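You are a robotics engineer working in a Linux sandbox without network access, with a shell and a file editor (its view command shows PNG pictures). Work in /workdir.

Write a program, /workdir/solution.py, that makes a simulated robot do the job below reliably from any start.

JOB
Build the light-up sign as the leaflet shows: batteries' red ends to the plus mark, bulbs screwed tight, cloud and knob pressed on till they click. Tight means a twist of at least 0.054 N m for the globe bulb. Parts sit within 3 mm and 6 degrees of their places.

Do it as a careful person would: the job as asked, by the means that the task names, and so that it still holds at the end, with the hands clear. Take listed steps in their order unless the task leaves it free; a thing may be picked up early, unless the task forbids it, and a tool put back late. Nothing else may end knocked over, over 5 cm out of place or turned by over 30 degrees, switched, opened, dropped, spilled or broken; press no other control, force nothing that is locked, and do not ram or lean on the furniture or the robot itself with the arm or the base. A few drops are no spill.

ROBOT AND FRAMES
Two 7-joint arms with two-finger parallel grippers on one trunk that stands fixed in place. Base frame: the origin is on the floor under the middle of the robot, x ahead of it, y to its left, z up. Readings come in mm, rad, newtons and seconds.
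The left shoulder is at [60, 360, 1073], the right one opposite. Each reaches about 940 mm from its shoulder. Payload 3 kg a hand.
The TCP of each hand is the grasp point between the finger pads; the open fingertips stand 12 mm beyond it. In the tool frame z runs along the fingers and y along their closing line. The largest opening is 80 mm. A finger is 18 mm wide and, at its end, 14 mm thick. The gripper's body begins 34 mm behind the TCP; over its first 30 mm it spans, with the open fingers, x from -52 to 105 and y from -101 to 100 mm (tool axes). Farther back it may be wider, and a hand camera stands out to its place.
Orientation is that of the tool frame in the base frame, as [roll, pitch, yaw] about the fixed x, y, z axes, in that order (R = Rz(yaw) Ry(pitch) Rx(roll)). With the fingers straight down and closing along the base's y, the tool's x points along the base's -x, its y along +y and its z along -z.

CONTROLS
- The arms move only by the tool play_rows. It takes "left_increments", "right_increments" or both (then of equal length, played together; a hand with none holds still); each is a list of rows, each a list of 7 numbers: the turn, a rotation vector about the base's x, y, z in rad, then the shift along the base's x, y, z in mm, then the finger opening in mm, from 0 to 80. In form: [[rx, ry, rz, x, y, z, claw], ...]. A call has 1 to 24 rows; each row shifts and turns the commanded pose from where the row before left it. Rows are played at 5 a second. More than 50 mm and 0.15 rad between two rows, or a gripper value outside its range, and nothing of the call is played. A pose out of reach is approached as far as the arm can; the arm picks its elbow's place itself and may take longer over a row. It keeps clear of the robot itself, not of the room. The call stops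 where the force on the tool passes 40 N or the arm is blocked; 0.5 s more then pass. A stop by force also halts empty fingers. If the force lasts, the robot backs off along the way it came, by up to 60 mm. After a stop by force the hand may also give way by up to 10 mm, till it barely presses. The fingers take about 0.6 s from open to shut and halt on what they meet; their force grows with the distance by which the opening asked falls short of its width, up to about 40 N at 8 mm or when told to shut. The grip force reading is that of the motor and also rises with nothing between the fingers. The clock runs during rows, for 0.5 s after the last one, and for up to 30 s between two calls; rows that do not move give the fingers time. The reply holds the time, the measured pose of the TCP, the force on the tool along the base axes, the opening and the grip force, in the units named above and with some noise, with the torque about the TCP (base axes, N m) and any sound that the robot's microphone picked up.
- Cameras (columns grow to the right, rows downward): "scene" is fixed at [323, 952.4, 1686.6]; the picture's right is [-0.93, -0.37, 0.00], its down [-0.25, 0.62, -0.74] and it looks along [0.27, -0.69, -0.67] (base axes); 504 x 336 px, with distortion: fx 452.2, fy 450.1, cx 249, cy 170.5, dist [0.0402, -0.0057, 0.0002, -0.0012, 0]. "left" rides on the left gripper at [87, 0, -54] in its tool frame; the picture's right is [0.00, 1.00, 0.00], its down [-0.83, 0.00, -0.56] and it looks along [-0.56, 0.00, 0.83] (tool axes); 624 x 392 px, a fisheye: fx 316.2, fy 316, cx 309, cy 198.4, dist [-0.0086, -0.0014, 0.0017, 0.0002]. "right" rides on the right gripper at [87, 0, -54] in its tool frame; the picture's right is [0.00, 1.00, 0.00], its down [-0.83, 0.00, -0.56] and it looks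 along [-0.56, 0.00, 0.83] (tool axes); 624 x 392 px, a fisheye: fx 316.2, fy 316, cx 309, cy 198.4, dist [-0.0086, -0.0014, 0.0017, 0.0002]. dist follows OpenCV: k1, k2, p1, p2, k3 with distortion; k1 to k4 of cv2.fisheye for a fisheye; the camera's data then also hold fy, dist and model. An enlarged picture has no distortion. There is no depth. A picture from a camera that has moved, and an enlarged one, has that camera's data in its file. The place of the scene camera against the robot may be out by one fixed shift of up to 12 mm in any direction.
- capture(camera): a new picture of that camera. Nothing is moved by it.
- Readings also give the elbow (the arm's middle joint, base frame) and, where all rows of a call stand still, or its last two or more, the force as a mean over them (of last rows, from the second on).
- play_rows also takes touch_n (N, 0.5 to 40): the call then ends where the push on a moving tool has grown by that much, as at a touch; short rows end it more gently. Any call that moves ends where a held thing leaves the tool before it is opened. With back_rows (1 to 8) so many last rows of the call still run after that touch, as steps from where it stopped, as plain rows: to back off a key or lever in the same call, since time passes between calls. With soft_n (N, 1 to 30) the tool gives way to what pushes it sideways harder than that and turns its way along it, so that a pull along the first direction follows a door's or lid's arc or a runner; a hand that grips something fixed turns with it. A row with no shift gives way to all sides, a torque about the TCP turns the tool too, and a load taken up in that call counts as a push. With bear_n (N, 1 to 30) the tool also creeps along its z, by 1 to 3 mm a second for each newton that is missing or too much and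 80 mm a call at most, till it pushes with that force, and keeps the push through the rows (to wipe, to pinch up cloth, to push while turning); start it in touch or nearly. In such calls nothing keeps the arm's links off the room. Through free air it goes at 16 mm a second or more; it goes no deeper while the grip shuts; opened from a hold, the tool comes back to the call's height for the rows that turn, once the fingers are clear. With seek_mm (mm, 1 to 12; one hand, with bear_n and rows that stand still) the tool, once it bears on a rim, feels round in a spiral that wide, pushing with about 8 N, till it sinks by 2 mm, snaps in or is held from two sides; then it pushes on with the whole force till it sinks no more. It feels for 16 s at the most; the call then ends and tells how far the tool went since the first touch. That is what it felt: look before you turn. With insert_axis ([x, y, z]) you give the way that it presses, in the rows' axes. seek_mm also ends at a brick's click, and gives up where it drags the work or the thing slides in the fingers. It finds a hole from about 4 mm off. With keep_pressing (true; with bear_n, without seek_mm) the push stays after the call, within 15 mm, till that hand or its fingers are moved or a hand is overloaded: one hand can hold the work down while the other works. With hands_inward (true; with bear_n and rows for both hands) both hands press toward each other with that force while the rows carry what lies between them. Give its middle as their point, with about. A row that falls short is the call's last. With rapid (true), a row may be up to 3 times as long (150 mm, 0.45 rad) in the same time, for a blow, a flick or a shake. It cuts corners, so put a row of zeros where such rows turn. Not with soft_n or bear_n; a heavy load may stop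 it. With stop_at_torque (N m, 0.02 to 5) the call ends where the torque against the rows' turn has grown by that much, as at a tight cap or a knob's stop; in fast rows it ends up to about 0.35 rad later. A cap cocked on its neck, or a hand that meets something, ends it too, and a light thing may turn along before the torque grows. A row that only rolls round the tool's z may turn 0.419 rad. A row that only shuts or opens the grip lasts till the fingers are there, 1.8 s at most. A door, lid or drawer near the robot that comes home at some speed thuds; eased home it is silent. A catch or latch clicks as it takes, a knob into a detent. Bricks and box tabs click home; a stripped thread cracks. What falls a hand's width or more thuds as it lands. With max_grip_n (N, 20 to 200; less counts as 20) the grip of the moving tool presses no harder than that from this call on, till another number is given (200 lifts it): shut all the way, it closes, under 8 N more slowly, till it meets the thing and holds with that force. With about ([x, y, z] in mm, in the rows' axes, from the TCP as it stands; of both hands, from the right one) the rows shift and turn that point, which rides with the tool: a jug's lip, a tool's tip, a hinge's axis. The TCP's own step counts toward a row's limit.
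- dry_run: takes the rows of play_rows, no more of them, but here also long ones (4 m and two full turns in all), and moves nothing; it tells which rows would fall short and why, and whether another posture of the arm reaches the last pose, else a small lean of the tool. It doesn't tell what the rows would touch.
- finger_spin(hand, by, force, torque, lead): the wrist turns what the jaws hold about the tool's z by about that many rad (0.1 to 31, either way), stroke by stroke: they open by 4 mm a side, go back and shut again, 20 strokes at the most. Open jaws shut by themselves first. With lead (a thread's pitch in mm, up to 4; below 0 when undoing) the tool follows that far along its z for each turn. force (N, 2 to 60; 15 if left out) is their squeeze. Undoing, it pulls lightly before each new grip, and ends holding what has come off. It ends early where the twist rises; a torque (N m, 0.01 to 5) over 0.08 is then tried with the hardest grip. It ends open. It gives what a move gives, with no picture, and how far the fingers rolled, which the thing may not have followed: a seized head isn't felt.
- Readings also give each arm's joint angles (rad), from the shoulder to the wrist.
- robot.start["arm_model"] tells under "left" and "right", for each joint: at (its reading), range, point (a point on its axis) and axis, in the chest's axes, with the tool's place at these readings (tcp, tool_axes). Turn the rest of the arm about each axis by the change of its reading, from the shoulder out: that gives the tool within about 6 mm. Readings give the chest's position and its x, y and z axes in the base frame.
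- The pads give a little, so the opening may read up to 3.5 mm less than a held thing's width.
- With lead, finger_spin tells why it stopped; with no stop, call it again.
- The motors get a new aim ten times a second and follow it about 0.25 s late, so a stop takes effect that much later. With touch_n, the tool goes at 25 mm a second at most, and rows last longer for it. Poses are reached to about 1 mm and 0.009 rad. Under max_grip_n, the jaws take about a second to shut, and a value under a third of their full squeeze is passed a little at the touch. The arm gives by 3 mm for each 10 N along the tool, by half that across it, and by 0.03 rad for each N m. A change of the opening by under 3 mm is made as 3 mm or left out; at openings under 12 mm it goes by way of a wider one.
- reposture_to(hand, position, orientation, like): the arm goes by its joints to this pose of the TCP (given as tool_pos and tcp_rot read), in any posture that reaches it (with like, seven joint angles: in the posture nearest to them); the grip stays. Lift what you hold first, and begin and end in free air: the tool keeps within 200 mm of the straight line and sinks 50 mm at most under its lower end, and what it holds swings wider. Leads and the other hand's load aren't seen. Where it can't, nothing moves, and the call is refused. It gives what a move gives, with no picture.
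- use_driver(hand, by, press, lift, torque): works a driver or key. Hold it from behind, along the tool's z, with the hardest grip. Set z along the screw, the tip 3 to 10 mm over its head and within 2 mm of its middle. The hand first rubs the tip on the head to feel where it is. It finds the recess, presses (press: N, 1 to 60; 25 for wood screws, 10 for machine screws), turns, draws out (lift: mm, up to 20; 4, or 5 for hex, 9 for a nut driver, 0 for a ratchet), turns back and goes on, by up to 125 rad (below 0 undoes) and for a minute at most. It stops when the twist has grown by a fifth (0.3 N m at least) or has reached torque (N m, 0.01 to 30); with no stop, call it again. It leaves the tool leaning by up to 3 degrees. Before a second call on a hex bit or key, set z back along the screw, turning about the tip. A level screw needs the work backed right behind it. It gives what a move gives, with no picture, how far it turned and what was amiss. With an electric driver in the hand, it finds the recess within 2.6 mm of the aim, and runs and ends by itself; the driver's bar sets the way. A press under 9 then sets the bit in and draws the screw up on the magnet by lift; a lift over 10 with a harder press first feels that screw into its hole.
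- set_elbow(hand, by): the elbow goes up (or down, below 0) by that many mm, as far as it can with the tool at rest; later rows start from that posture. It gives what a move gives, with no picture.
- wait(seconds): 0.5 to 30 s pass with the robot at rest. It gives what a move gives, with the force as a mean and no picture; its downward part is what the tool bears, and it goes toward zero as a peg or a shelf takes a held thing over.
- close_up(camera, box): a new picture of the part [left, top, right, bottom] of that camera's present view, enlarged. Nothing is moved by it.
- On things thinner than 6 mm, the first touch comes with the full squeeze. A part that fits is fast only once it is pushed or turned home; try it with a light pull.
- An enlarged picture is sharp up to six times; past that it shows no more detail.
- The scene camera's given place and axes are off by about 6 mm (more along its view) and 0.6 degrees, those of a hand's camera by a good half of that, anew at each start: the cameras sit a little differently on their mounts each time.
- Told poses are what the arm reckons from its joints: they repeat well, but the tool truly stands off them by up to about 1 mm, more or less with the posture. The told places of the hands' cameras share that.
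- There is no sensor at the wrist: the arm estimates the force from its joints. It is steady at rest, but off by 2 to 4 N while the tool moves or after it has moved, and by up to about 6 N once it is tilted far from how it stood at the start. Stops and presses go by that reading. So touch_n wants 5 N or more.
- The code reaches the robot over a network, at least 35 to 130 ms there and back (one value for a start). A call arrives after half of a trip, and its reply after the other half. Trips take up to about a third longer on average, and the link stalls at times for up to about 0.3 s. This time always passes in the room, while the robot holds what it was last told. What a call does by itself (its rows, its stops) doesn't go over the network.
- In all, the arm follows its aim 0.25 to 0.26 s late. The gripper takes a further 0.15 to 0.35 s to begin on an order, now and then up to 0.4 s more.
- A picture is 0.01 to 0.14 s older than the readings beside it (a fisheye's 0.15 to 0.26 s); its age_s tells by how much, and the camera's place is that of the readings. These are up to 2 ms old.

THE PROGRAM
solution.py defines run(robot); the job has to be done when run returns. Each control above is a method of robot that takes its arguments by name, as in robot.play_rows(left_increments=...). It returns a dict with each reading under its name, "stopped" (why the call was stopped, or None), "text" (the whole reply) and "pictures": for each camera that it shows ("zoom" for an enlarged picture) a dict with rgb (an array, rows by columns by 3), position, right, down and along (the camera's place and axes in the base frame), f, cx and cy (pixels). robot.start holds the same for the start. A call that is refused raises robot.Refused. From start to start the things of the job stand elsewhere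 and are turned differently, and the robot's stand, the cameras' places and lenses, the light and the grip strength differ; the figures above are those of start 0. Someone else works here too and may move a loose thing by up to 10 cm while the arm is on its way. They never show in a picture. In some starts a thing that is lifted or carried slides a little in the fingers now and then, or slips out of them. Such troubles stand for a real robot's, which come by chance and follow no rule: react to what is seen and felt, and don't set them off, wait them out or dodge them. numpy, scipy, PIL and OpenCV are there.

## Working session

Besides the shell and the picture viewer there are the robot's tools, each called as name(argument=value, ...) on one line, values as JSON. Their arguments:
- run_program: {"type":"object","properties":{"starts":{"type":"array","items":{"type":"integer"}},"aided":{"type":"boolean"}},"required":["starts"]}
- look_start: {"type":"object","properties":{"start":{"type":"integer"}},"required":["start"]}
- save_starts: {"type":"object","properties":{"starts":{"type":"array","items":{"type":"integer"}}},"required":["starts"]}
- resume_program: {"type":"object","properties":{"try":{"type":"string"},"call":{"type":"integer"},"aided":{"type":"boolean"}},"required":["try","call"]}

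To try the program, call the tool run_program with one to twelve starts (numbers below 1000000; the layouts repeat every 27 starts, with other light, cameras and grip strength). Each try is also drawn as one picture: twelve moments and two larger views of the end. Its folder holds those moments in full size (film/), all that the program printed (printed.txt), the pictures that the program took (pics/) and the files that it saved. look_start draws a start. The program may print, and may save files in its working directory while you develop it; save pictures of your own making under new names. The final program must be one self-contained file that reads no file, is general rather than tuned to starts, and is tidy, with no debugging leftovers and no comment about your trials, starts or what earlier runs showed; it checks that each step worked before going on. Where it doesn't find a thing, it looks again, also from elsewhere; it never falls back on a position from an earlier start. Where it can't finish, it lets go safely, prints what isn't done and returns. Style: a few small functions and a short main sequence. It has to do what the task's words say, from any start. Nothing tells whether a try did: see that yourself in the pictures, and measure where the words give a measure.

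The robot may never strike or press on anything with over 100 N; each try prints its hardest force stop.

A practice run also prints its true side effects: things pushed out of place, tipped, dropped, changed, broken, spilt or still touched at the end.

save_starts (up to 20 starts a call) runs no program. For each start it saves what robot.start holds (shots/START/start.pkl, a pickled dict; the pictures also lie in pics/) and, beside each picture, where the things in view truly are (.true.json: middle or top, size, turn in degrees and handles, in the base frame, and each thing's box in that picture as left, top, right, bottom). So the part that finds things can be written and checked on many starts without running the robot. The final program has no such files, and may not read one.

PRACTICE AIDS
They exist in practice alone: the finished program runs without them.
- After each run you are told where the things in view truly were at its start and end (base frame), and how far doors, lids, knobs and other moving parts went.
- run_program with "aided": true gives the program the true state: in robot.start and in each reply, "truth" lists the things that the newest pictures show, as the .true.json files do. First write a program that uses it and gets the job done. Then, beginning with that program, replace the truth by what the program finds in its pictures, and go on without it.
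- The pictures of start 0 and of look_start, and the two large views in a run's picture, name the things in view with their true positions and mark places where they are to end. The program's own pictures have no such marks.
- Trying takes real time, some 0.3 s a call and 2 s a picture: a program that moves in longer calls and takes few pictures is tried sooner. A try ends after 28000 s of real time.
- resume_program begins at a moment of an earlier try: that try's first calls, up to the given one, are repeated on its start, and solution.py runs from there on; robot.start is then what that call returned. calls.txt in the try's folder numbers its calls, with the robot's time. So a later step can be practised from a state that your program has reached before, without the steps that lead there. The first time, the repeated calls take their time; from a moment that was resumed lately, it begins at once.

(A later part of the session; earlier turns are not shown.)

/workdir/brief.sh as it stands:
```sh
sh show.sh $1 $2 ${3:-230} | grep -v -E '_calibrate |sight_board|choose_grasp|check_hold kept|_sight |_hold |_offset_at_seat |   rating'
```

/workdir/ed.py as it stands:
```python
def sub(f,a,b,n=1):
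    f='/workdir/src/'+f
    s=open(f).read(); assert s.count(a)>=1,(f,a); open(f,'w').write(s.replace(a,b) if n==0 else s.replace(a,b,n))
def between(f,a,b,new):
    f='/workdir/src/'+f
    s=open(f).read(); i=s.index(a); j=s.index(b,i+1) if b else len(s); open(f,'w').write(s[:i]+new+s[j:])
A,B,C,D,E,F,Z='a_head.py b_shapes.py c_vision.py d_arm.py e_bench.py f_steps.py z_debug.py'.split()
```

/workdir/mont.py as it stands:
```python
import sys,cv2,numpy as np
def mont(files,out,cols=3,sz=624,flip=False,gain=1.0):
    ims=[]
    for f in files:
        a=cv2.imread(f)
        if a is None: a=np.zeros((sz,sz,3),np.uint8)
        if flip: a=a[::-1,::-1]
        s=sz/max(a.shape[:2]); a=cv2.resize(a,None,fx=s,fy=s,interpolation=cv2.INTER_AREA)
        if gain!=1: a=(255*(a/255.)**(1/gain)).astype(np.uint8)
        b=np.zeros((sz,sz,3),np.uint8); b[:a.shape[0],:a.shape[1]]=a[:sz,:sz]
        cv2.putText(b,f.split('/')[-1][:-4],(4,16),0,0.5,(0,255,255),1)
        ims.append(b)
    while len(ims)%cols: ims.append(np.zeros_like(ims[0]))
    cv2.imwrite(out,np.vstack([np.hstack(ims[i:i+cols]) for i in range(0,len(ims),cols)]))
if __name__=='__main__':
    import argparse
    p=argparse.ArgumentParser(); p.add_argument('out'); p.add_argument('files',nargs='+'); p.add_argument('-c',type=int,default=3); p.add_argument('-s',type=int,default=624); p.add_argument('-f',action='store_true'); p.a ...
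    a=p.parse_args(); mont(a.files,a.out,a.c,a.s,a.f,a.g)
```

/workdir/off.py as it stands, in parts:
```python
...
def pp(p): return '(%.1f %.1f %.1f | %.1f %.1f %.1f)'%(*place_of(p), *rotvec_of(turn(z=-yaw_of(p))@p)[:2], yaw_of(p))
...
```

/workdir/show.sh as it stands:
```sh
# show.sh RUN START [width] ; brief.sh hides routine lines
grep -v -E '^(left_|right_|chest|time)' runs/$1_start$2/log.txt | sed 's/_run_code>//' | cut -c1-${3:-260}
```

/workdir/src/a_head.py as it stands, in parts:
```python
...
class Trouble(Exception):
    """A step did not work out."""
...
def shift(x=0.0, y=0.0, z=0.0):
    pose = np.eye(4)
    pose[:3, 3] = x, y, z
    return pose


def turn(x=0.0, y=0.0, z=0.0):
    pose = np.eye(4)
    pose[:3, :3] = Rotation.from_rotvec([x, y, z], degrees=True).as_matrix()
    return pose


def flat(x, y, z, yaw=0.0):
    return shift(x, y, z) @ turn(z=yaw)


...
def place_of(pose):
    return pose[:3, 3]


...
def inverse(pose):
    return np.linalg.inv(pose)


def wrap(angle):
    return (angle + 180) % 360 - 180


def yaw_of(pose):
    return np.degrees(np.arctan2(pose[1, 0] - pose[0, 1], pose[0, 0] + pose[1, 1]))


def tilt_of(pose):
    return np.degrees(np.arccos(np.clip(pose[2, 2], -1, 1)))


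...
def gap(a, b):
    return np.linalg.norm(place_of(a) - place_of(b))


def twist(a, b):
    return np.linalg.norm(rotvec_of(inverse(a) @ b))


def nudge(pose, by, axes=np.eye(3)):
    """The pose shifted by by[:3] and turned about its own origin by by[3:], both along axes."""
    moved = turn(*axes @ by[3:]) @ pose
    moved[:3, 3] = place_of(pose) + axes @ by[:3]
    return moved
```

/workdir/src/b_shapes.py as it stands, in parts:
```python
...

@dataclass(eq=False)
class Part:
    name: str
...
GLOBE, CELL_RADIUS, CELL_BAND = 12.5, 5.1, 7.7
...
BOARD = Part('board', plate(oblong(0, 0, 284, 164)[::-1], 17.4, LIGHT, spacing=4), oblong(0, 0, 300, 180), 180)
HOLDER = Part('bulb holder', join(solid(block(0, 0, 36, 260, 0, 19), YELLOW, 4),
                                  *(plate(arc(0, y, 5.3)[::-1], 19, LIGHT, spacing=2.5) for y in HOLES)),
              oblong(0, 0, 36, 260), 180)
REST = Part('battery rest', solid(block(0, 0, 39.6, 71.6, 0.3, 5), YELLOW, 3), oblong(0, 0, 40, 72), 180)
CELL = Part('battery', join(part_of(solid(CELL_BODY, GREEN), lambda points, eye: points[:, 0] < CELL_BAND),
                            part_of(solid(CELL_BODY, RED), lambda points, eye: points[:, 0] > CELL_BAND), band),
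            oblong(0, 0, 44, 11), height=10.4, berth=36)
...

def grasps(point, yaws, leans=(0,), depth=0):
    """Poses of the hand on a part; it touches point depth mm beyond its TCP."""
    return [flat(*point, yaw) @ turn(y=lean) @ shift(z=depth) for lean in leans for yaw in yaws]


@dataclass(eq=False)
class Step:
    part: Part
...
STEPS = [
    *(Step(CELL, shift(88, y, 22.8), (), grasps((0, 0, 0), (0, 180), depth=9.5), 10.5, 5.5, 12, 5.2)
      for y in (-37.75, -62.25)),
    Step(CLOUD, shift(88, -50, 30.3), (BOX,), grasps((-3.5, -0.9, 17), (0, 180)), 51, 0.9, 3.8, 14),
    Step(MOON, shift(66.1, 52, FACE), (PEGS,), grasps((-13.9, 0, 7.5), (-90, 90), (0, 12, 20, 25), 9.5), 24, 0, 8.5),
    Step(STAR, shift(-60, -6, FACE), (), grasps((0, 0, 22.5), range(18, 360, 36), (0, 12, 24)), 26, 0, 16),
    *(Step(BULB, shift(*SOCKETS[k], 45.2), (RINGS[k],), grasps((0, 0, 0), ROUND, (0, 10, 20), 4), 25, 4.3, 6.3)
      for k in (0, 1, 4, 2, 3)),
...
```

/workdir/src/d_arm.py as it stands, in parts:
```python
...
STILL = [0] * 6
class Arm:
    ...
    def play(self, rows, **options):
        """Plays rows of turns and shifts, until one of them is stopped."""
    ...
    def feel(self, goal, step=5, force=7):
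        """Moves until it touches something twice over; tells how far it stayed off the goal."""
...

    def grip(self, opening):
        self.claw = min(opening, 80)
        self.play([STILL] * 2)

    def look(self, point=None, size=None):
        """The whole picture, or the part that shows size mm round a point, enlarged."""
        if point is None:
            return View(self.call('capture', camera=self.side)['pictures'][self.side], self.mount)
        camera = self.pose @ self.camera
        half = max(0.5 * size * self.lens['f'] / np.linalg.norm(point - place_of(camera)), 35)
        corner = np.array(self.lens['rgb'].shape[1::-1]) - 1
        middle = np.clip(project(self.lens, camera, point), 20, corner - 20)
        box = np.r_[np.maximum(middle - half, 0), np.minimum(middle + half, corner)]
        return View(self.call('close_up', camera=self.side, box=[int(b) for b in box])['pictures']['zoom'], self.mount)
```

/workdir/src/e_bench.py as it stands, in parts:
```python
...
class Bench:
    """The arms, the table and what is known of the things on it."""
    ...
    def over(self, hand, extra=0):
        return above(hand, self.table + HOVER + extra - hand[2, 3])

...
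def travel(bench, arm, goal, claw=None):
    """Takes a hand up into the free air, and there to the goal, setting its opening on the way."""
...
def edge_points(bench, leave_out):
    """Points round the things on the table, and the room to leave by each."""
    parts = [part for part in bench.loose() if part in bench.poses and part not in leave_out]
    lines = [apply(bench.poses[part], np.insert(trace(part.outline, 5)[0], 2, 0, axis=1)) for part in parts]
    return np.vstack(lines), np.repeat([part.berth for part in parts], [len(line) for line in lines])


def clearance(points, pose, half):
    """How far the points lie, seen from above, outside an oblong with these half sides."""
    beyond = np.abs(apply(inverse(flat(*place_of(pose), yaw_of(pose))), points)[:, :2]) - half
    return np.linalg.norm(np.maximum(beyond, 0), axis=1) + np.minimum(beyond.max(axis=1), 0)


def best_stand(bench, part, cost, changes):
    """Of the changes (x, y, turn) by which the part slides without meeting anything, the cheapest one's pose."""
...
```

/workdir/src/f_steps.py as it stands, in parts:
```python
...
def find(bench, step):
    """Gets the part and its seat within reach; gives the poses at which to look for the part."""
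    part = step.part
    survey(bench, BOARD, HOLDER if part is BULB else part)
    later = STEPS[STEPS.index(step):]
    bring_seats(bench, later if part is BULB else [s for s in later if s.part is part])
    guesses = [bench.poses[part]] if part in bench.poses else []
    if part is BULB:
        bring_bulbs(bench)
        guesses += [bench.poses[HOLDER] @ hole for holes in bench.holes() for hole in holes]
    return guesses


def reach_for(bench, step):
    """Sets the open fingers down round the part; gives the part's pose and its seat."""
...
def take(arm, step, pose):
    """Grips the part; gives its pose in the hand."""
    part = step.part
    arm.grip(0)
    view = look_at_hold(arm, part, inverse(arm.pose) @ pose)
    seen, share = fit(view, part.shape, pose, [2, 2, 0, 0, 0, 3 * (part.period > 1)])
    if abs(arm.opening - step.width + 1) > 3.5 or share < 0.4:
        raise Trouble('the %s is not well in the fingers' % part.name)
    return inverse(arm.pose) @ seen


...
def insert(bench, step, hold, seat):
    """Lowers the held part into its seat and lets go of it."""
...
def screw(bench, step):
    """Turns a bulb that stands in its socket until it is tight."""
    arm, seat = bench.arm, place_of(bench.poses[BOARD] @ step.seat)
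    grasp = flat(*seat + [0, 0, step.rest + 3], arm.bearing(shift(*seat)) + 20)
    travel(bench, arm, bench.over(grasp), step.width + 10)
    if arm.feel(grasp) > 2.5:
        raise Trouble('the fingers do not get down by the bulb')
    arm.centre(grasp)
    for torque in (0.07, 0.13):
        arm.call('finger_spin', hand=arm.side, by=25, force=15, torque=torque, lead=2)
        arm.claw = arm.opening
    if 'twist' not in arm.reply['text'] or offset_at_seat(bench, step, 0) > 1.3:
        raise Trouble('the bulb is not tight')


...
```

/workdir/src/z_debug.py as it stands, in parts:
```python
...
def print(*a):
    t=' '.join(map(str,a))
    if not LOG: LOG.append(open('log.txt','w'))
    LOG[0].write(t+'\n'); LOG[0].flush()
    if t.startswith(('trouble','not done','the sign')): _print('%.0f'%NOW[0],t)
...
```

```bash
cd /workdir && python3 - <<'E'
from ed import *
between(D,"    def grip(self","    def look(",'''    def grip(self, opening, force=200):
        self.claw = min(opening, 80)
        self.play([STILL] * 2, max_grip_n=force)

''')
sub(E,"        arm.grip(0)\n        if abs(arm.opening - width + 1)","        arm.grip(0, force=28)\n        if abs(arm.opening - width + 1)")
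between(B,"def grasps(","@dataclass(eq=False)\nclass Step",'''def grasps(point, yaws, leans=(0,), depth=0):
    """Poses of the hand on a part. Upright, its TCP is depth mm over the point; leaning, its tips get no lower."""
    return [flat(*point, yaw) @ turn(y=lean) @ shift(z=depth + 9 * np.tan(np.radians(lean)))
            for lean in leans for yaw in yaws]


''')
sub(B,"grasps((-13.9, 0, 7.5), (-90, 90), (0, 12, 20, 25), 9.5)","grasps((-13.9, 0, 5), (-90, 90), (0, 12, 20, 25), 9.5)")
sub(B,"grasps((0, 0, 22.5), range(18, 360, 36), (0, 12, 24))","grasps((0, 0, 15), range(18, 360, 36), (0, 12, 24), 7.5)")
sub(B,"ROUND, (0, 10, 20), 4)","ROUND, (0, 10, 20), 1.5)")
sub(F,"'twist' not in arm.reply['text']","'rose to the torque' not in arm.reply['text']")
sub(F,"""    guesses = [bench.poses[part]] if part in bench.poses else []
""","""    guesses = [bench.poses[part]] if part in bench.poses else []
    if part is CELL and all(gap(guesses[0], bench.poses[under]) > reach for under, reach in ((REST, 38), (BOARD, 135))):
        guesses[0][2, 3] = bench.table + CELL_RADIUS
""")
E
cat > src/y_inject.py <<'E'


# ---- fault injection (dev)
_bench_init=Bench.__init__
FAULT={}
def _init(self,robot):
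    _bench_init(self,robot)
    FAULT['mode']=int(round(robot.start['left_tool_pos'][0]*10))
Bench.__init__=_init
ONCE=set()
def once(k):
    if k in ONCE: return False
    ONCE.add(k); return True
_ch=check_hold; _oas=offset_at_seat; _prep=prepare
def check_hold(arm,step,hold):
    if MODE[0]=='back' and once(('h',step.part)): raise Trouble('INJECTED hold %s'%step.part.name)
    return _ch(arm,step,hold)
def offset_at_seat(bench,step,h):
    r=_oas(bench,step,h)
    if MODE[0]=='seat' and h==step.rest and once(('s',step.part)): return 99
    return r
def carry(bench,step,goal,lean=None):
    pose,seat=reach_for(bench,step); arm=bench.arm; hold=take(arm,step,pose)
    g=goal(pose)@inverse(hold); travel(bench,arm,bench.over(g)); arm.feel(g); arm.grip(step.width+12)
def prepare(bench):
    _prep(bench)
    if MODE[0]=='cell' and once('c'):
        carry(bench,STEPS[0],lambda p: flat(bench.poses[REST][0,3]+55,bench.poses[REST][1,3]+35,bench.table+6,yaw_of(p)+25))
    if MODE[0]=='star' and once('c'):
        s=STEPS[4]; keep=s.grasps; s.grasps=[g for g in keep if tilt_of(g)>20]
        carry(bench,s,lambda p: flat(885,380,bench.table,yaw_of(p))); s.grasps=keep
MODE=[None]
_survey0=survey
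def survey(bench,*a):
    _survey0(bench,*a)
    if MODE[0] is None:
        x,y=place_of(bench.poses[BOARD])[:2]; hx=bench.poses[HOLDER][0,3]
        table={'back':(779,81,784),'seat':(786,71,692),'cell':(825,69,717),'star':(785,77,802),'none':(779,76,796),'none2':(793,72,698),'none3':(771,62,733)}
        MODE[0]=min(table,key=lambda k:np.abs(np.array(table[k])-[x,y,hx]).sum()); print('trouble: mode',MODE[0])
E
cat > build.sh <<'E'
cd /workdir; cat src/a_head.py src/b_shapes.py src/c_vision.py src/d_arm.py src/e_bench.py src/f_steps.py > solution.py
if [ "$1" != final ]; then cat src/z_debug.py $1 >> solution.py; fi
python3 -c "import solution"
E
sh build.sh src/y_inject.py
```

```text
(no output)
```

run_program(starts=[58,60,81,86,37,40,28])

```text
start 58: the program crashed; ended at 8 s after 5 calls; force stops 0; side effects: none; picture: runs/017_start58/film.png
truly, at the start (base frame, mm): sign board middle [779.0, 81.0, 757.0], turned -85.0 degrees; large star middle [759.0, 385.0, 751.0], turned -93.0 degrees; crescent moon middle [603.0, 355.0, 745.0], turned -135.0 degrees; globe bulb middle [674.0, -118.0, 767.0], turned -88.0 degrees; globe bulb middle [729.0, -117.0, 767.0], turned -88.0 degrees; globe bulb middle [784.0, -115.0, 767.0], turned -88.0 degrees; globe bulb middle [839.0, -114.0, 767.0], turned -88.0 degrees; globe bulb middle [894.0, -112.0, 767.0], turned -88.0 degrees; small battery middle [592.0, 53.0, 751.0], turned -78.0 degrees; small battery middle [633.0, 62.0, 751.0], turned -78.0 degrees; cloud cover middle [593.0, 188.0, 747.0], turned -86.0 degrees; dimmer knob middle [641.0, -18.0, 748.0], turned -110.0 degrees; battery rest middle [613.0, 58.0, 744.0], turned -78.0 degrees; bulb holder middle [784.0, -115.0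, 749.0], turned -88.0 degrees
truly, at the end (base frame, mm): sign board middle [779.0, 81.0, 757.0], turned -85.0 degrees; large star middle [759.0, 385.0, 751.0], turned -93.0 degrees; crescent moon middle [603.0, 355.0, 745.0], turned -135.0 degrees; globe bulb middle [674.0, -118.0, 767.0], turned -88.0 degrees; globe bulb middle [729.0, -117.0, 767.0], turned -88.0 degrees; globe bulb middle [784.0, -115.0, 767.0], turned -88.0 degrees; globe bulb middle [839.0, -114.0, 767.0], turned -88.0 degrees; globe bulb middle [894.0, -112.0, 767.0], turned -88.0 degrees; small battery middle [592.0, 53.0, 751.0], turned -78.0 degrees; small battery middle [633.0, 62.0, 751.0], turned -78.0 degrees; cloud cover middle [593.0, 188.0, 747.0], turned -86.0 degrees; dimmer knob middle [641.0, -18.0, 748.0], turned -110.0 degrees; battery rest middle [613.0, 58.0, 744.0], turned -78.0 degrees; bulb holder middle [784.0, -115.0, 749.0], turned -88.0 degrees
Traceback (most recent call last):
  File "solution.py", line 1046, in run
    try: _run(robot)
         ~~~~^^^^^^^
  File "solution.py", line 966, in run
    if persist(bench, prepare):
       ~~~~~~~^^^^^^^^^^^^^^^^
  File "solution.py", line 957, in persist
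    action(bench, *arguments)
    ~~~~~~^^^^^^^^^^^^^^^^^^^
  File "solution.py", line 1073, in prepare
    _prep(bench)
    ~~~~~^^^^^^^
  File "solution.py", line 948, in prepare
    survey(bench, BOARD)
    ~~~~~~^^^^^^^^^^^^^^
  File "solution.py", line 1084, in survey
    x,y=place_of(bench.poses[BOARD])[:2]; hx=bench.poses[HOLDER][0,3]
                                             ~~~~~~~~~~~^^^^^^^^
KeyError: Part(name='bulb holder', shape=<function join.<locals>.<lambda> at 0x7f4d7571c400>, outline=array([[ -18., -130.],
       [  18., -130.],
       [  18.,  130.],
       [ -18.,  130.]]), period=180, height=0, berth=8)

start 60: the program ran to its end; ended at 1319 s after 627 calls; force stops 0; side effects: none; picture: runs/017_start60/film.png
truly, at the start (base frame, mm): sign board middle [786.0, 71.0, 757.0], turned -89.0 degrees; large star middle [761.0, 368.0, 751.0], turned -106.0 degrees; crescent moon middle [599.0, 329.0, 745.0], turned -107.0 degrees; globe bulb middle [582.0, -146.0, 767.0], turned -90.0 degrees; globe bulb middle [637.0, -146.0, 767.0], turned -90.0 degrees; globe bulb middle [692.0, -146.0, 767.0], turned -90.0 degrees; globe bulb middle [747.0, -146.0, 767.0], turned -90.0 degrees; globe bulb middle [802.0, -147.0, 767.0], turned -90.0 degrees; small battery middle [598.0, 108.0, 751.0], turned -122.0 degrees; small battery middle [633.0, 85.0, 751.0], turned -122.0 degrees; cloud cover middle [585.0, 216.0, 747.0], turned -90.0 degrees; dimmer knob middle [576.0, -11.0, 748.0], turned -101.0 degrees; battery rest middle [616.0, 97.0, 744.0], turned -122.0 degrees; bulb holder middle [692.0, -146.0, 749.0], turned -90.0 degrees
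truly, at the end (base frame, mm): sign board middle [781.0, 73.0, 757.0], turned -87.0 degrees; large star middle [778.0, 134.0, 765.0], turned -87.0 degrees; crescent moon middle [837.0, 16.0, 759.0], turned -87.0 degrees; globe bulb middle [821.0, 135.0, 778.0], turned 127.0 degrees; globe bulb middle [784.0, 181.0, 778.0], turned 125.0 degrees; globe bulb middle [790.0, 86.0, 778.0], turned 155.0 degrees; globe bulb middle [729.0, 160.0, 778.0], turned 154.0 degrees; globe bulb middle [733.0, 101.0, 778.0], turned 127.0 degrees; cloud cover middle [737.0, -17.0, 777.0], turned -87.0 degrees; dimmer knob middle [839.0, -37.0, 766.0], turned -99.0 degrees
5 trouble: mode seat
74 trouble: the battery does not sit in its place
189 trouble: the cloud does not sit in its place
306 trouble: the moon does not sit in its place
384 trouble: the star is not well in the fingers
422 trouble: the star does not sit in its place
506 trouble: the bulb does not sit in its place
1199 trouble: the knob does not sit in its place
1319 the sign is built

start 81: the program ran to its end; ended at 221 s after 138 calls; force stops 0; side effects: none; picture: runs/017_start81/film.png
truly, at the start (base frame, mm): sign board middle [825.0, 69.0, 757.0], turned -84.0 degrees; large star middle [755.0, 353.0, 751.0], turned -87.0 degrees; crescent moon middle [603.0, 304.0, 745.0], turned -107.0 degrees; globe bulb middle [608.0, -132.0, 767.0], turned -96.0 degrees; globe bulb middle [663.0, -138.0, 767.0], turned -96.0 degrees; globe bulb middle [717.0, -143.0, 767.0], turned -96.0 degrees; globe bulb middle [772.0, -149.0, 767.0], turned -96.0 degrees; globe bulb middle [827.0, -154.0, 767.0], turned -96.0 degrees; small battery middle [601.0, 42.0, 751.0], turned -69.0 degrees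; small battery middle [640.0, 57.0, 751.0], turned -69.0 degrees; cloud cover middle [616.0, 159.0, 747.0], turned -61.0 degrees; dimmer knob middle [630.0, -33.0, 748.0], turned -99.0 degrees; bulb holder middle [717.0, -143.0, 749.0], turned -96.0 degrees; battery rest middle [621.0, 49.0, 744.0], turned -69.0 degrees
truly, at the end (base frame, mm): sign board middle [824.0, 71.0, 757.0], turned -85.0 degrees; large star middle [755.0, 353.0, 751.0], turned -87.0 degrees; crescent moon middle [603.0, 304.0, 745.0], turned -107.0 degrees; globe bulb middle [608.0, -132.0, 767.0], turned -96.0 degrees; globe bulb middle [663.0, -138.0, 767.0], turned -96.0 degrees; globe bulb middle [717.0, -143.0, 767.0], turned -96.0 degrees; globe bulb middle [772.0, -149.0, 767.0], turned -96.0 degrees; globe bulb middle [827.0, -154.0, 767.0], turned -96.0 degrees; small battery middle [681.0, 91.0, 745.0], turned -44.0 degrees; small battery middle [795.0, -20.0, 763.0], turned -84.0 degrees; cloud cover middle [616.0, 159.0, 747.0], turned -61.0 degrees; dimmer knob middle [630.0, -33.0, 748.0], turned -99.0 degrees
5 trouble: mode cell
146 trouble: the battery is not well in the fingers
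160 trouble: the fingers do not get down by the battery
173 trouble: the fingers do not get down by the battery
186 trouble: the fingers do not get down by the battery
221 not done: battery, cloud, moon, star, bulb, bulb, bulb, bulb, bulb, knob

start 86: the program ran to its end; ended at 498 s after 279 calls; force stops 1, the hardest at 40 N; side effects: none; picture: runs/017_start86/film.png
truly, at the start (base frame, mm): sign board middle [785.0, 77.0, 757.0], turned -85.0 degrees; large star middle [826.0, 342.0, 751.0], turned -90.0 degrees; crescent moon middle [643.0, 365.0, 745.0], turned -105.0 degrees; globe bulb middle [692.0, -122.0, 767.0], turned -95.0 degrees; globe bulb middle [747.0, -127.0, 767.0], turned -95.0 degrees; globe bulb middle [802.0, -132.0, 767.0], turned -95.0 degrees; globe bulb middle [856.0, -137.0, 767.0], turned -95.0 degrees; globe bulb middle [911.0, -142.0, 767.0], turned -95.0 degrees; small battery middle [580.0, 105.0, 751.0], turned -72.0 degrees; small battery middle [620.0, 118.0, 751.0], turned -72.0 degrees; cloud cover middle [612.0, 222.0, 747.0], turned -68.0 degrees; dimmer knob middle [589.0, 40.0, 748.0], turned -117.0 degrees; battery rest middle [600.0, 112.0, 744.0], turned -72.0 degrees; bulb holder middle [802.0, -132.0, 749.0], turned -95.0 degrees
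truly, at the end (base frame, mm): sign board middle [785.0, 77.0, 757.0], turned -85.0 degrees; large star middle [903.0, 398.0, 751.0], turned -94.0 degrees; crescent moon middle [841.0, 22.0, 759.0], turned -85.0 degrees; globe bulb middle [692.0, -122.0, 767.0], turned -95.0 degrees; globe bulb middle [747.0, -127.0, 767.0], turned -95.0 degrees; globe bulb middle [802.0, -132.0, 767.0], turned -95.0 degrees; globe bulb middle [856.0, -137.0, 767.0], turned -95.0 degrees; globe bulb middle [911.0, -142.0, 767.0], turned -95.0 degrees; cloud cover middle [742.0, -15.0, 777.0], turned -86.0 degrees; dimmer knob middle [589.0, 40.0, 748.0], turned -117.0 degrees
5 trouble: mode star
60 trouble: the star is not well in the fingers
339 trouble: the board is not where it was
378 trouble: the board is not where it was
418 trouble: the board is not where it was
456 trouble: the board is not where it was
498 not done: star, bulb, bulb, bulb, bulb, bulb, knob

start 37: the program ran to its end; ended at 1167 s after 510 calls; force stops 0; side effects: none; picture: runs/017_start37/film.png
truly, at the start (base frame, mm): sign board middle [779.0, 76.0, 757.0], turned -84.0 degrees; large star middle [792.0, 348.0, 751.0], turned -76.0 degrees; crescent moon middle [644.0, 318.0, 745.0], turned -71.0 degrees; globe bulb middle [687.0, -155.0, 767.0], turned -82.0 degrees; globe bulb middle [741.0, -148.0, 767.0], turned -82.0 degrees; globe bulb middle [796.0, -140.0, 767.0], turned -82.0 degrees; globe bulb middle [851.0, -133.0, 767.0], turned -82.0 degrees; globe bulb middle [905.0, -126.0, 767.0], turned -82.0 degrees; small battery middle [595.0, 108.0, 751.0], turned -111.0 degrees; small battery middle [634.0, 93.0, 751.0], turned -111.0 degrees; cloud cover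 middle [588.0, 212.0, 747.0], turned -80.0 degrees; dimmer knob middle [607.0, 36.0, 748.0], turned -68.0 degrees; battery rest middle [615.0, 101.0, 744.0], turned -111.0 degrees; bulb holder middle [796.0, -140.0, 749.0], turned -82.0 degrees
truly, at the end (base frame, mm): sign board middle [777.0, 62.0, 757.0], turned -86.0 degrees; large star middle [775.0, 122.0, 765.0], turned -86.0 degrees; crescent moon middle [833.0, 6.0, 759.0], turned -87.0 degrees; globe bulb middle [817.0, 125.0, 778.0], turned 126.0 degrees; globe bulb middle [780.0, 170.0, 778.0], turned 125.0 degrees; globe bulb middle [786.0, 75.0, 778.0], turned 124.0 degrees; globe bulb middle [725.0, 148.0, 778.0], turned 125.0 degrees; globe bulb middle [729.0, 89.0, 778.0], turned 126.0 degrees; cloud cover middle [734.0, -29.0, 777.0], turned -86.0 degrees; dimmer knob middle [836.0, -48.0, 766.0], turned -62.0 degrees
5 trouble: mode none
225 trouble: the moon is not well in the fingers
1167 the sign is built

start 40: the program ran to its end; ended at 1099 s after 451 calls; force stops 0; side effects: none; picture: runs/017_start40/film.png
truly, at the start (base frame, mm): sign board middle [793.0, 72.0, 757.0], turned -90.0 degrees; large star middle [806.0, 379.0, 751.0], turned -82.0 degrees; crescent moon middle [612.0, 332.0, 745.0], turned -126.0 degrees; globe bulb middle [588.0, -113.0, 767.0], turned -94.0 degrees; globe bulb middle [643.0, -117.0, 767.0], turned -94.0 degrees; globe bulb middle [698.0, -121.0, 767.0], turned -94.0 degrees; globe bulb middle [752.0, -126.0, 767.0], turned -94.0 degrees; globe bulb middle [807.0, -130.0, 767.0], turned -94.0 degrees; small battery middle [596.0, 70.0, 751.0], turned -87.0 degrees; small battery middle [638.0, 72.0, 751.0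], turned -87.0 degrees; cloud cover middle [600.0, 159.0, 747.0], turned -60.0 degrees; dimmer knob middle [641.0, -9.0, 748.0], turned -84.0 degrees; battery rest middle [617.0, 71.0, 744.0], turned -87.0 degrees; bulb holder middle [698.0, -121.0, 749.0], turned -94.0 degrees
truly, at the end (base frame, mm): sign board middle [790.0, 67.0, 757.0], turned -88.0 degrees; large star middle [790.0, 127.0, 765.0], turned -88.0 degrees; crescent moon middle [843.0, 9.0, 759.0], turned -88.0 degrees; globe bulb middle [832.0, 129.0, 778.0], turned 124.0 degrees; globe bulb middle [796.0, 175.0, 778.0], turned 125.0 degrees; globe bulb middle [799.0, 80.0, 778.0], turned 155.0 degrees; globe bulb middle [741.0, 155.0, 778.0], turned 153.0 degrees; globe bulb middle [743.0, 97.0, 778.0], turned 155.0 degrees; cloud cover middle [743.0, -22.0, 777.0], turned -88.0 degrees; dimmer knob middle [845.0, -44.0, 766.0], turned -80.0 degrees
5 trouble: mode none2
1099 the sign is built

start 28: the program ran to its end; ended at 1060 s after 456 calls; force stops 0; side effects: none; picture: runs/017_start28/film.png
truly, at the start (base frame, mm): sign board middle [771.0, 62.0, 757.0], turned -92.0 degrees; large star middle [772.0, 323.0, 751.0], turned -82.0 degrees; crescent moon middle [621.0, 367.0, 745.0], turned -127.0 degrees; globe bulb middle [623.0, -140.0, 767.0], turned -88.0 degrees; globe bulb middle [678.0, -138.0, 767.0], turned -88.0 degrees; globe bulb middle [733.0, -136.0, 767.0], turned -88.0 degrees; globe bulb middle [788.0, -134.0, 767.0], turned -88.0 degrees; globe bulb middle [843.0, -132.0, 767.0], turned -88.0 degrees; small battery middle [583.0, 34.0, 751.0], turned -85.0 degrees; small battery middle [625.0, 37.0, 751.0], turned -85.0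 degrees; cloud cover middle [609.0, 165.0, 747.0], turned -107.0 degrees; dimmer knob middle [579.0, -27.0, 748.0], turned -112.0 degrees; bulb holder middle [733.0, -136.0, 749.0], turned -88.0 degrees; battery rest middle [604.0, 36.0, 744.0], turned -85.0 degrees
truly, at the end (base frame, mm): sign board middle [740.0, 180.0, 757.0], turned -92.0 degrees; large star middle [744.0, 240.0, 765.0], turned -92.0 degrees; crescent moon middle [790.0, 118.0, 759.0], turned -92.0 degrees; globe bulb middle [786.0, 239.0, 778.0], turned 122.0 degrees; globe bulb middle [753.0, 287.0, 778.0], turned 148.0 degrees; globe bulb middle [750.0, 192.0, 778.0], turned 149.0 degrees; globe bulb middle [697.0, 271.0, 778.0], turned 150.0 degrees; globe bulb middle [695.0, 212.0, 778.0], turned 120.0 degrees; cloud cover middle [688.0, 94.0, 777.0], turned -92.0 degrees; dimmer knob middle [788.0, 66.0, 766.0], turned -82.0 degrees
5 trouble: mode none3
1049 trouble: the board is not back in its place
1051 trouble: the board is not back in its place
1053 trouble: the board is not back in its place
1056 trouble: the board is not back in its place
1060 not done: board back in its place
```

```bash
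cd /workdir && ls src runs | tr '\n' ' '; echo; echo == 28; sh show.sh 017 28 220 | grep -E 'best_stand|survey' | grep -v ratings | tail -14; echo == 58; sh show.sh 017 58 | head; sh show.sh 016 31 | head -2
```

```text
runs: 002_start6 003_start6 004_start0 005_start6 006_start2 007_start2 008_start2 009_start2 010_start2 011_start2 012_start2 013_start0 013_start11 013_start12 013_start3 013_start5 013_start9 014_start1 014_start10 014_start13 014_start27 014_start30 014_start32 014_start36 014_start39 014_start4 014_start6 014_start7 014_start8 015_start31 016_start28 016_start29 016_start31 016_start33 016_start34 016_start35 016_start37 016_start38 016_start40 016_start54 016_start56 016_start59 017_start28 017_start37 017_start40 017_start58 017_start60 017_start81 017_start86  src: a_head.py b_shapes.py c_vision.py d_arm.py e_bench.py f_steps.py x_dev.py y_inject.py z_debug.py 
== 28
714.7 survey board(743 179 -93) holder(632 -89 112) rest(603 35 95) knob(578 -27 3) [2.9s]
841.6 survey board(741 179 -92) holder(632 -88 112) rest(603 35 95) knob(578 -27 3) [0.6s]
967.9 survey board(739 179 -92) holder(632 -88 112) rest(602 35 95) knob(579 -29 3) [0.5s]
1012.9 survey board(739 179 -92) holder(632 -89 112) rest(602 35 95) [0.5s]
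1012.9 best_stand bulb holder (631.7 -88.7 740.3 | 0.0 0.0 112.2) -> (731.9 -138.7 740.3 | 0.0 0.0 92.0) cost 0.1 [0.0s]
1046.5 survey board(739 179 -92) holder(731 -141 92) rest(602 35 95) [0.5s]
1048.6 survey board(739 179 -92) holder(731 -141 92) rest(603 35 95) [0.5s]
1048.6 best_stand board (739.0 178.7 740.3 | 0.0 0.0 -91.9) -> (739.0 178.7 740.3 | 0.0 0.0 -91.9) cost 131.9 [0.1s]
1050.8 survey board(739 179 -92) holder(731 -141 92) rest(602 35 95) [0.5s]
1050.8 best_stand board (738.8 178.6 740.3 | 0.0 0.0 -91.9) -> (738.8 178.6 740.3 | 0.0 0.0 -91.9) cost 131.9 [0.1s]
1053.2 survey board(739 179 -92) holder(731 -141 92) rest(603 35 95) [0.5s]
1053.2 best_stand board (738.8 178.8 740.3 | 0.0 0.0 -91.9) -> (738.8 178.8 740.3 | 0.0 0.0 -91.9) cost 131.9 [0.1s]
1055.5 survey board(739 179 -92) holder(731 -141 92) rest(603 35 95) [0.5s]
1055.5 best_stand board (738.9 178.8 740.3 | 0.0 0.0 -91.9) -> (738.9 178.8 740.3 | 0.0 0.0 -91.9) cost 131.9 [0.1s]
== 58
8.2 survey board(780 76 -85) rest(615 55 102) star(754 379 51) cloud(595 184 -86) moon(601 345 -134) knob(643 -22 0) battery(594 51 -78) [8.4s]
   ratings board 0.80 holder 0.37 rest 0.52 star 0.66 cloud 0.77 moon 0.77 knob 0.62 battery 0.70
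5.5 survey board(778 82 -85) holder(782 -116 91) rest(611 59 102) star(752 390 51) cloud(590 190 -86) moon(597 355 -134) knob(640 -19 0) battery(591 54 -79) [8.1s]
   ratings board 0.89 holder 0.52 rest 0.52 star 0.64 cloud 0.80 moon 0.79 knob 0.73 battery 0.72
```

```bash
cd /workdir && echo == 81; sh show.sh 017 81 200 | grep -v -E 'ratings|calibrate' | sed -n '1,200p' | tail -42
```

```text
== 81
   016_hold insert>check_hold>check_hold 0.77 (759.3 -6.9 855.1 | -0.4 -1.8 -85.5) d (1.9 0.2 -1.6 | -0.5 -1.6 -0.1)
106.4 check_hold kept (0.0 0.1 -0.2 | -0.5 -1.6 -0.1) [0.1s]
   017_insert place>insert>sight_board 0.89 (789.1 86.6 740.8 | 0.0 0.0 -85.1) d (-1.0 0.1 0.0 | 0.0 0.0 -0.1)
116.1 insert battery at (-0.1 0.0 6.1 | 0.5 1.6 0.2) [0.3s]
   018_offset_at_seat offset_at_seat>offset_at_seat>sight_board 0.85 (789.3 87.0 740.8 | 0.0 0.0 -85.2) d (-0.4 0.2 0.0 | 0.0 0.0 -0.2)
   018_offset_at_seat place>offset_at_seat>offset_at_seat 0.85 (759.4 -4.0 769.1 | 0.0 0.0 -85.1) d (0.2 0.4 0.0 | 0.0 0.0 0.2)
119.2 offset_at_seat 0.45 [0.3s]
   128.7 fit_part>press (760.5 -2.7 780.4 | 0.2 -0.1 -85.1) F[-0.4  1.3 17.3] op 0.0: heard: snap
128.7 press z 11.6 F [-0.4, 1.3, 17.3] [0.0s]
133.8 survey board(789 86 -85) holder(715 -144 84) rest(619 48 112) star(748 353 57) cloud(616 158 -60) moon(601 297 -105) knob(629 -31 0) battery(668 83 -45) [1.7s]
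133.8 choose_grasp battery (668.3 83.3 760.7 | 0.0 0.0 -45.3) roll 24 short 0 seat (733.9 -6.9 773.1 | 0.0 0.0 -85.2) short 0 [0.0s]
   020_sight sight>match>match 0.76 (669.4 84.5 751.2 | 0.0 0.0 -42.7) d (-0.0 -0.1 0.0 | 0.0 0.0 -1.5)
   rating battery 0.57
   021_hold fit_part>place>take 0.00 (669.4 84.5 751.2 | 0.0 0.0 -42.7) d (-0.0 0.0 0.0 | 0.0 0.0 -0.0)
trouble: the battery is not well in the fingers
150.8 survey board(789 86 -85) holder(716 -143 84) rest(619 48 112) star(748 353 57) cloud(616 159 -60) moon(601 297 -104) knob(628 -32 0) battery(677 93 -45) [1.0s]
150.8 choose_grasp battery (676.5 92.8 760.7 | 0.0 0.0 -45.2) roll 23 short 0 seat (734.0 -6.7 773.1 | 0.0 0.0 -85.2) short 0 [0.0s]
   023_sight sight>match>match 0.72 (677.9 93.8 751.2 | 0.0 0.0 -42.7) d (-1.4 -0.0 0.0 | 0.0 0.0 -1.5)
   rating battery 0.54
   158.7 reach_for>feel>move (678.3 94.9 770.0 | 0.4 -0.0 -42.9) F[ 0.  -0.8  2.5] op 22.5: stopped in row 18 (left hand): TOUCH
   159.8 reach_for>feel>move (678.4 94.6 770.1 | 0.3 -0.3 -42.5) F[ 0.  -0.1  2.3] op 22.5: stopped in row 2 (left hand): TOUCH
trouble: the fingers do not get down by the battery
164.2 survey board(789 86 -85) holder(715 -143 84) rest(619 48 112) star(748 353 57) cloud(615 158 -61) moon(601 297 -104) knob(630 -35 0) battery(676 93 -45) [1.0s]
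164.2 choose_grasp battery (676.5 92.9 760.7 | 0.0 0.0 -45.3) roll 23 short 0 seat (733.8 -6.8 773.1 | 0.0 0.0 -85.2) short 0 [0.0s]
   025_sight sight>match>match 0.70 (677.7 93.9 751.2 | 0.0 0.0 -42.9) d (-1.5 -0.2 0.0 | 0.0 0.0 -1.6)
   rating battery 0.52
   172.2 reach_for>feel>move (678.0 94.5 770.2 | 0.0 -0.0 -43.2) F[-1.  -0.8  3.2] op 22.8: stopped in row 18 (left hand): TOUCH
   173.2 reach_for>feel>move (678.2 94.4 770.2 | -0.0 0.1 -42.6) F[-0.3 -0.5  4.2] op 22.8: stopped in row 2 (left hand): TOUCH
trouble: the fingers do not get down by the battery
177.4 survey board(789 86 -85) holder(715 -143 84) rest(619 48 112) star(748 353 57) cloud(616 158 -61) moon(601 297 -104) knob(631 -34 0) battery(676 93 -45) [0.9s]
177.4 choose_grasp battery (676.4 92.6 760.7 | 0.0 0.0 -44.9) roll 24 short 0 seat (733.9 -6.9 773.1 | 0.0 0.0 -85.2) short 0 [0.0s]
   027_sight sight>match>match 0.73 (678.0 94.0 751.2 | 0.0 0.0 -42.9) d (-0.7 -0.5 0.0 | 0.0 0.0 -1.6)
   rating battery 0.55
   185.4 reach_for>feel>move (678.1 94.0 770.4 | -0.2 -0.2 -43.2) F[-0.1 -0.7  3.6] op 23.0: stopped in row 17 (left hand): TOUCH
   186.4 reach_for>feel>move (678.2 94.2 770.4 | -0.1 -0.2 -43.2) F[-0.2  0.1  4.2] op 23.0: stopped in row 2 (left hand): TOUCH
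trouble: the fingers do not get down by the battery
190.8 survey board(789 86 -85) holder(715 -143 84) rest(619 48 112) star(748 353 57) cloud(616 158 -60) moon(601 297 -104) knob(629 -31 0) battery(677 93 -45) [3.3s]
190.8 best_stand board (788.7 86.1 740.8 | 0.0 0.0 -85.2) -> (823.8 67.7 740.8 | 0.0 0.0 -84.9) cost 0.1 [0.0s]
   029_slide slide_back>slide>sight_board 0.85 (789.2 87.0 740.8 | 0.0 0.0 -85.2) d (0.6 0.5 0.0 | 0.0 0.0 0.1)
   205.7 slide>feel>move (733.8 44.2 766.5 | -0.2 0.3 -84.4) F[ 0.9 -1.7  3.5] op 7.8: stopped in row 8 (left hand): TOUCH
214.5 survey board(823 70 -85) holder(715 -143 84) rest(619 48 112) star(748 353 57) cloud(615 158 -60) moon(601 297 -105) knob(627 -32 0) battery(676 93 -46) [3.1s]
not done: battery, cloud, moon, star, bulb, bulb, bulb, bulb, bulb, knob
```

```bash
cd /workdir && echo == 86; sh show.sh 017 86 220 | grep -v -E 'ratings|calibrate' | grep -E -A3 -B3 'star |trouble|limit' | grep -v survey | head -60
```

```text
== 86
trouble: mode star
45.1 choose_grasp star (817.5 337.5 765.4 | 0.0 24.0 -107.6) roll -61 short 0 seat (771.6 130.9 779.4 | 0.0 24.0 -102.9) short 0 [0.0s]
   009_sight sight>match>match 0.91 (818.9 341.3 739.9 | 0.0 0.0 54.5) d (0.7 0.2 0.0 | 0.0 0.0 0.0)
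   rating star 0.70
   010_hold prepare>carry>take 0.06 (816.0 341.8 739.9 | 0.0 0.0 53.6) d (0.3 -2.9 0.0 | 0.0 0.0 -0.9)
trouble: the star is not well in the fingers
--
   045_offset_at_seat place>offset_at_seat>offset_at_seat 0.97 (794.2 71.7 754.2 | 0.0 0.0 -84.9) d (0.6 -0.3 0.0 | 0.0 0.0 1.6)
305.5 offset_at_seat 1.03 [0.2s]
309.0 choose_grasp star (894.7 393.8 765.7 | -0.0 24.0 -148.2) roll -105 short 0 seat (723.8 189.9 779.7 | 0.0 24.0 -140.4) short 0 [0.0s]
   047_sight sight>match>match 0.99 (896.9 396.8 740.2 | 0.0 0.0 49.9) d (-0.5 -0.3 0.0 | 0.0 0.0 1.2)
   rating star 0.81
   048_hold fit_part>place>take 0.89 (896.6 397.7 740.2 | 0.0 0.0 49.9) d (-0.1 -0.9 0.0 | 0.0 0.0 0.0)
324.1 take star hold (5.3 -0.1 -25.3 | 7.4 23.0 -162.2) op 23.5 [0.1s]
   049_hold insert>check_hold>check_hold 0.89 (727.3 193.4 840.3 | -1.0 -1.6 57.6) d (-0.2 -0.1 0.2 | 0.5 1.4 -0.2)
329.2 check_hold kept (0.0 -0.1 -0.1 | 0.6 1.4 0.1) [0.1s]
   050_insert place>insert>sight_board 0.19 (737.7 134.6 740.2 | 0.0 0.0 -86.4) d (0.8 -0.4 0.0 | 0.0 0.0 -0.3)
   050_insert place>insert>sight_board 0.18 (742.4 133.2 740.2 | 0.0 0.0 -83.9) d (-0.6 0.6 0.0 | 0.0 0.0 1.2)
trouble: the board is not where it was
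346.5 choose_grasp star (893.0 394.1 765.7 | -0.0 24.0 -148.1) roll -105 short 0 seat (723.4 189.9 779.7 | 0.0 24.0 -140.4) short 0 [0.0s]
   052_sight sight>match>match 0.99 (896.0 397.1 740.2 | 0.0 0.0 50.0) d (-1.1 0.0 0.0 | 0.0 0.0 1.3)
   rating star 0.80
   053_hold fit_part>place>take 0.88 (896.3 397.3 740.2 | 0.0 0.0 50.1) d (-0.4 0.0 0.0 | 0.0 0.0 0.0)
363.1 take star hold (5.5 -0.4 -24.5 | 7.5 22.9 -162.0) op 23.8 [0.1s]
   054_hold insert>check_hold>check_hold 0.87 (727.2 192.4 840.7 | -1.1 -1.5 57.7) d (0.4 -0.0 0.3 | 0.4 1.6 -0.1)
368.1 check_hold kept (0.0 -0.0 0.7 | 0.5 1.6 0.1) [0.1s]
   055_insert place>insert>sight_board 0.21 (737.6 134.8 740.2 | 0.0 0.0 -86.5) d (0.5 -0.4 0.0 | 0.0 0.0 -0.0)
   055_insert place>insert>sight_board 0.21 (737.6 134.8 740.2 | 0.0 0.0 -86.5) d (0.5 -0.4 0.0 | 0.0 0.0 -0.0)
trouble: the board is not where it was
386.1 choose_grasp star (893.3 395.4 765.7 | -0.0 24.0 -148.2) roll -106 short 0 seat (723.7 190.0 779.7 | 0.0 24.0 -140.4) short 0 [0.0s]
   057_sight sight>match>match 0.99 (895.7 398.2 740.2 | 0.0 0.0 50.1) d (-0.5 -0.1 0.0 | 0.0 0.0 1.3)
   rating star 0.81
   058_hold fit_part>place>take 0.88 (896.0 397.7 740.2 | 0.0 0.0 50.1) d (0.0 0.5 0.0 | 0.0 0.0 0.0)
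401.1 take star hold (5.9 -0.3 -24.8 | 7.4 22.4 -162.0) op 23.5 [0.1s]
   059_hold insert>check_hold>check_hold 0.88 (727.6 192.9 840.9 | -0.7 -1.5 57.8) d (-0.0 -0.0 0.1 | 0.4 1.6 0.0)
406.2 check_hold kept (0.0 -0.0 0.0 | 0.3 1.6 0.2) [0.1s]
   060_insert place>insert>sight_board 0.23 (737.9 134.8 740.2 | 0.0 0.0 -86.4) d (0.6 -0.3 0.0 | 0.0 0.0 0.2)
   060_insert place>insert>sight_board 0.23 (737.9 134.8 740.2 | 0.0 0.0 -86.4) d (0.6 -0.3 0.0 | 0.0 0.0 0.0)
   417.6 place>put_back>grip (892.1 395.5 763.8 | 0.0 24.2 -147.9) F[-0.1  1.7 -0.1] op 37.7: stopped in row 1 (left hand): the force on the tool passed its limit at 40 N (the readings are from after the stop); the comma
trouble: the board is not where it was
425.3 choose_grasp star (893.6 395.5 765.7 | -0.0 24.0 -148.0) roll -105 short 0 seat (723.5 189.8 779.7 | 0.0 24.0 -140.4) short 0 [0.0s]
   062_sight sight>match>match 0.98 (896.6 398.5 740.2 | 0.0 0.0 50.2) d (-1.1 0.0 0.0 | 0.0 0.0 1.5)
   rating star 0.79
   063_hold fit_part>place>take 0.89 (896.2 398.6 740.2 | 0.0 0.0 50.2) d (0.2 -0.3 0.0 | 0.0 0.0 0.1)
440.6 take star hold (5.5 -0.5 -24.9 | 7.6 22.7 -162.2) op 23.5 [0.1s]
   064_hold insert>check_hold>check_hold 0.89 (727.2 193.3 840.4 | -0.8 -1.4 57.3) d (-0.0 0.1 0.3 | 0.4 1.6 -0.0)
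445.7 check_hold kept (0.0 0.1 0.2 | 0.4 1.6 0.1) [0.1s]
   065_insert place>insert>sight_board 0.24 (737.7 134.7 740.2 | 0.0 0.0 -86.4) d (0.5 -0.3 0.0 | 0.0 0.0 -0.0)
   065_insert place>insert>sight_board 0.24 (737.7 134.7 740.2 | 0.0 0.0 -86.4) d (0.5 -0.3 0.0 | 0.0 0.0 -0.0)
trouble: the board is not where it was
463.5 best_stand board (736.9 133.6 740.2 | 0.0 0.0 -86.4) -> (784.3 74.7 740.2 | 0.0 0.0 -85.7) cost 0.3 [0.0s]
   067_slide slide_back>slide>sight_board 0.91 (737.5 134.4 740.2 | 0.0 0.0 -86.5) d (0.7 0.6 0.0 | 0.0 0.0 -0.1)
```

```bash
cd /workdir && python3 mont.py /tmp/m.png runs/017_start86/050_insert.jpg $(ls runs/017_start40/*_insert.jpg | sed -n 5p) -c 2 -s 520; sh show.sh 017 40 | grep -A3 'take star' | cut -c1-160; grep -h -A3 'take star' runs/016_*/log.txt | grep sight_board | cut -c1-60
```

```text
277.7 take star hold (1.2 -0.0 -22.5 | 0.1 0.4 126.2) op 24.1 [0.1s]
   039_hold insert>check_hold>check_hold 0.75 (757.8 205.6 842.2 | 0.2 -0.1 53.6) d (-0.4 -0.3 -1.0 | 0.1 0.3 -0.0)
282.0 check_hold kept (0.0 -0.3 -1.3 | 0.1 0.3 -0.1) [0.1s]
   040_insert place>insert>sight_board 0.48 (764.5 147.0 740.3 | 0.0 0.0 -90.5) d (-0.0 -0.7 0.0 | 0.0 0.0 -0.1)
   038_insert place>insert>sight_board 0.52 (742.0 89.6 740.
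   041_insert place>insert>sight_board 0.44 (743.0 127.2 739
   043_insert place>insert>sight_board 0.51 (735.9 139.4 739
   038_insert place>insert>sight_board 0.46 (757.1 126.7 740
   040_insert place>insert>sight_board 0.50 (730.5 115.4 740
   040_insert place>insert>sight_board 0.53 (759.3 99.9 740.
   038_insert place>insert>sight_board 0.48 (755.7 123.2 739
   043_insert place>insert>sight_board 0.50 (751.2 109.2 740
   045_insert place>insert>sight_board 0.48 (749.2 133.8 740
   040_insert place>insert>sight_board 0.55 (753.9 113.4 740
   038_insert place>insert>sight_board 0.53 (732.3 113.3 740
   039_insert place>insert>sight_board 0.56 (739.3 125.6 740
```

View /tmp/m.png

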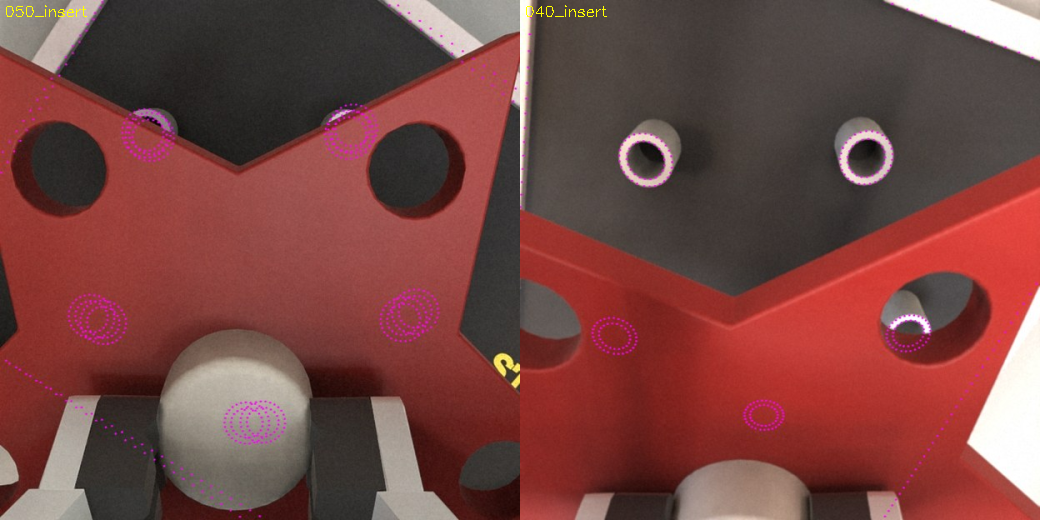

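```bash
cd /workdir && cat > /tmp/b.py <<'E'
import sys; sys.path.insert(0,'/workdir')
from off import *
b=Bench.__new__(Bench); b.placed=list(STEPS); b.table=740.3
b.poses={BOARD:flat(739,178.7,740.3,-91.9),HOLDER:flat(731,-141,740.3,92),REST:flat(603,35,740.3,95)}
home=flat(770,50,740.3,-91)
pts,berth=edge_points(b,[BOARD]); half=np.array([150,90]); st=b.poses[BOARD]
room=np.minimum(berth,clearance(pts,st,half)-1)
for s in np.linspace(.1,1,10):
    p=nudge(st,s*np.array([31,-128,0,0,0,1.])); c=clearance(pts,p,half); i=(c-room).argmin(); print('%.1f'%s,pts[i,:2],'%.1f need %.1f'%(c[i],room[i]))
for k in range(3):
    now=b.poses[BOARD]; way=place_of(home)-place_of(now)
    ch=product(*(np.r_[0,l+np.arange(-32,33,4)] for l in way[:2]),[wrap(yaw_of(home)-yaw_of(now)),0])
    b.poses[BOARD]=best_stand(b,BOARD,lambda p:gap(p,home)+twist(p,home),ch); print(pp(b.poses[BOARD]))
E
python3 /tmp/b.py
```

```text
0.1 [640.39  20.7 ] 7.1 need 8.0
0.2 [640.39  20.7 ] 10.8 need 8.0
0.3 [640.39  20.7 ] 14.5 need 8.0
0.4 [640.39  20.7 ] 18.2 need 8.0
0.5 [640.39  20.7 ] 21.8 need 8.0
0.6 [640.39  20.7 ] 25.3 need 8.0
0.7 [640.39  20.7 ] 28.9 need 8.0
0.8 [640.39  20.7 ] 32.3 need 8.0
0.9 [ 853.8 -118.7] 30.7 need 8.0
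1.0 [ 858.79 -118.53] 17.9 need 8.0
(782.0 50.0 740.3 | 0.0 0.0 -91.0)
(770.0 50.0 740.3 | 0.0 0.0 -91.0)
(770.0 50.0 740.3 | 0.0 0.0 -91.0)
```

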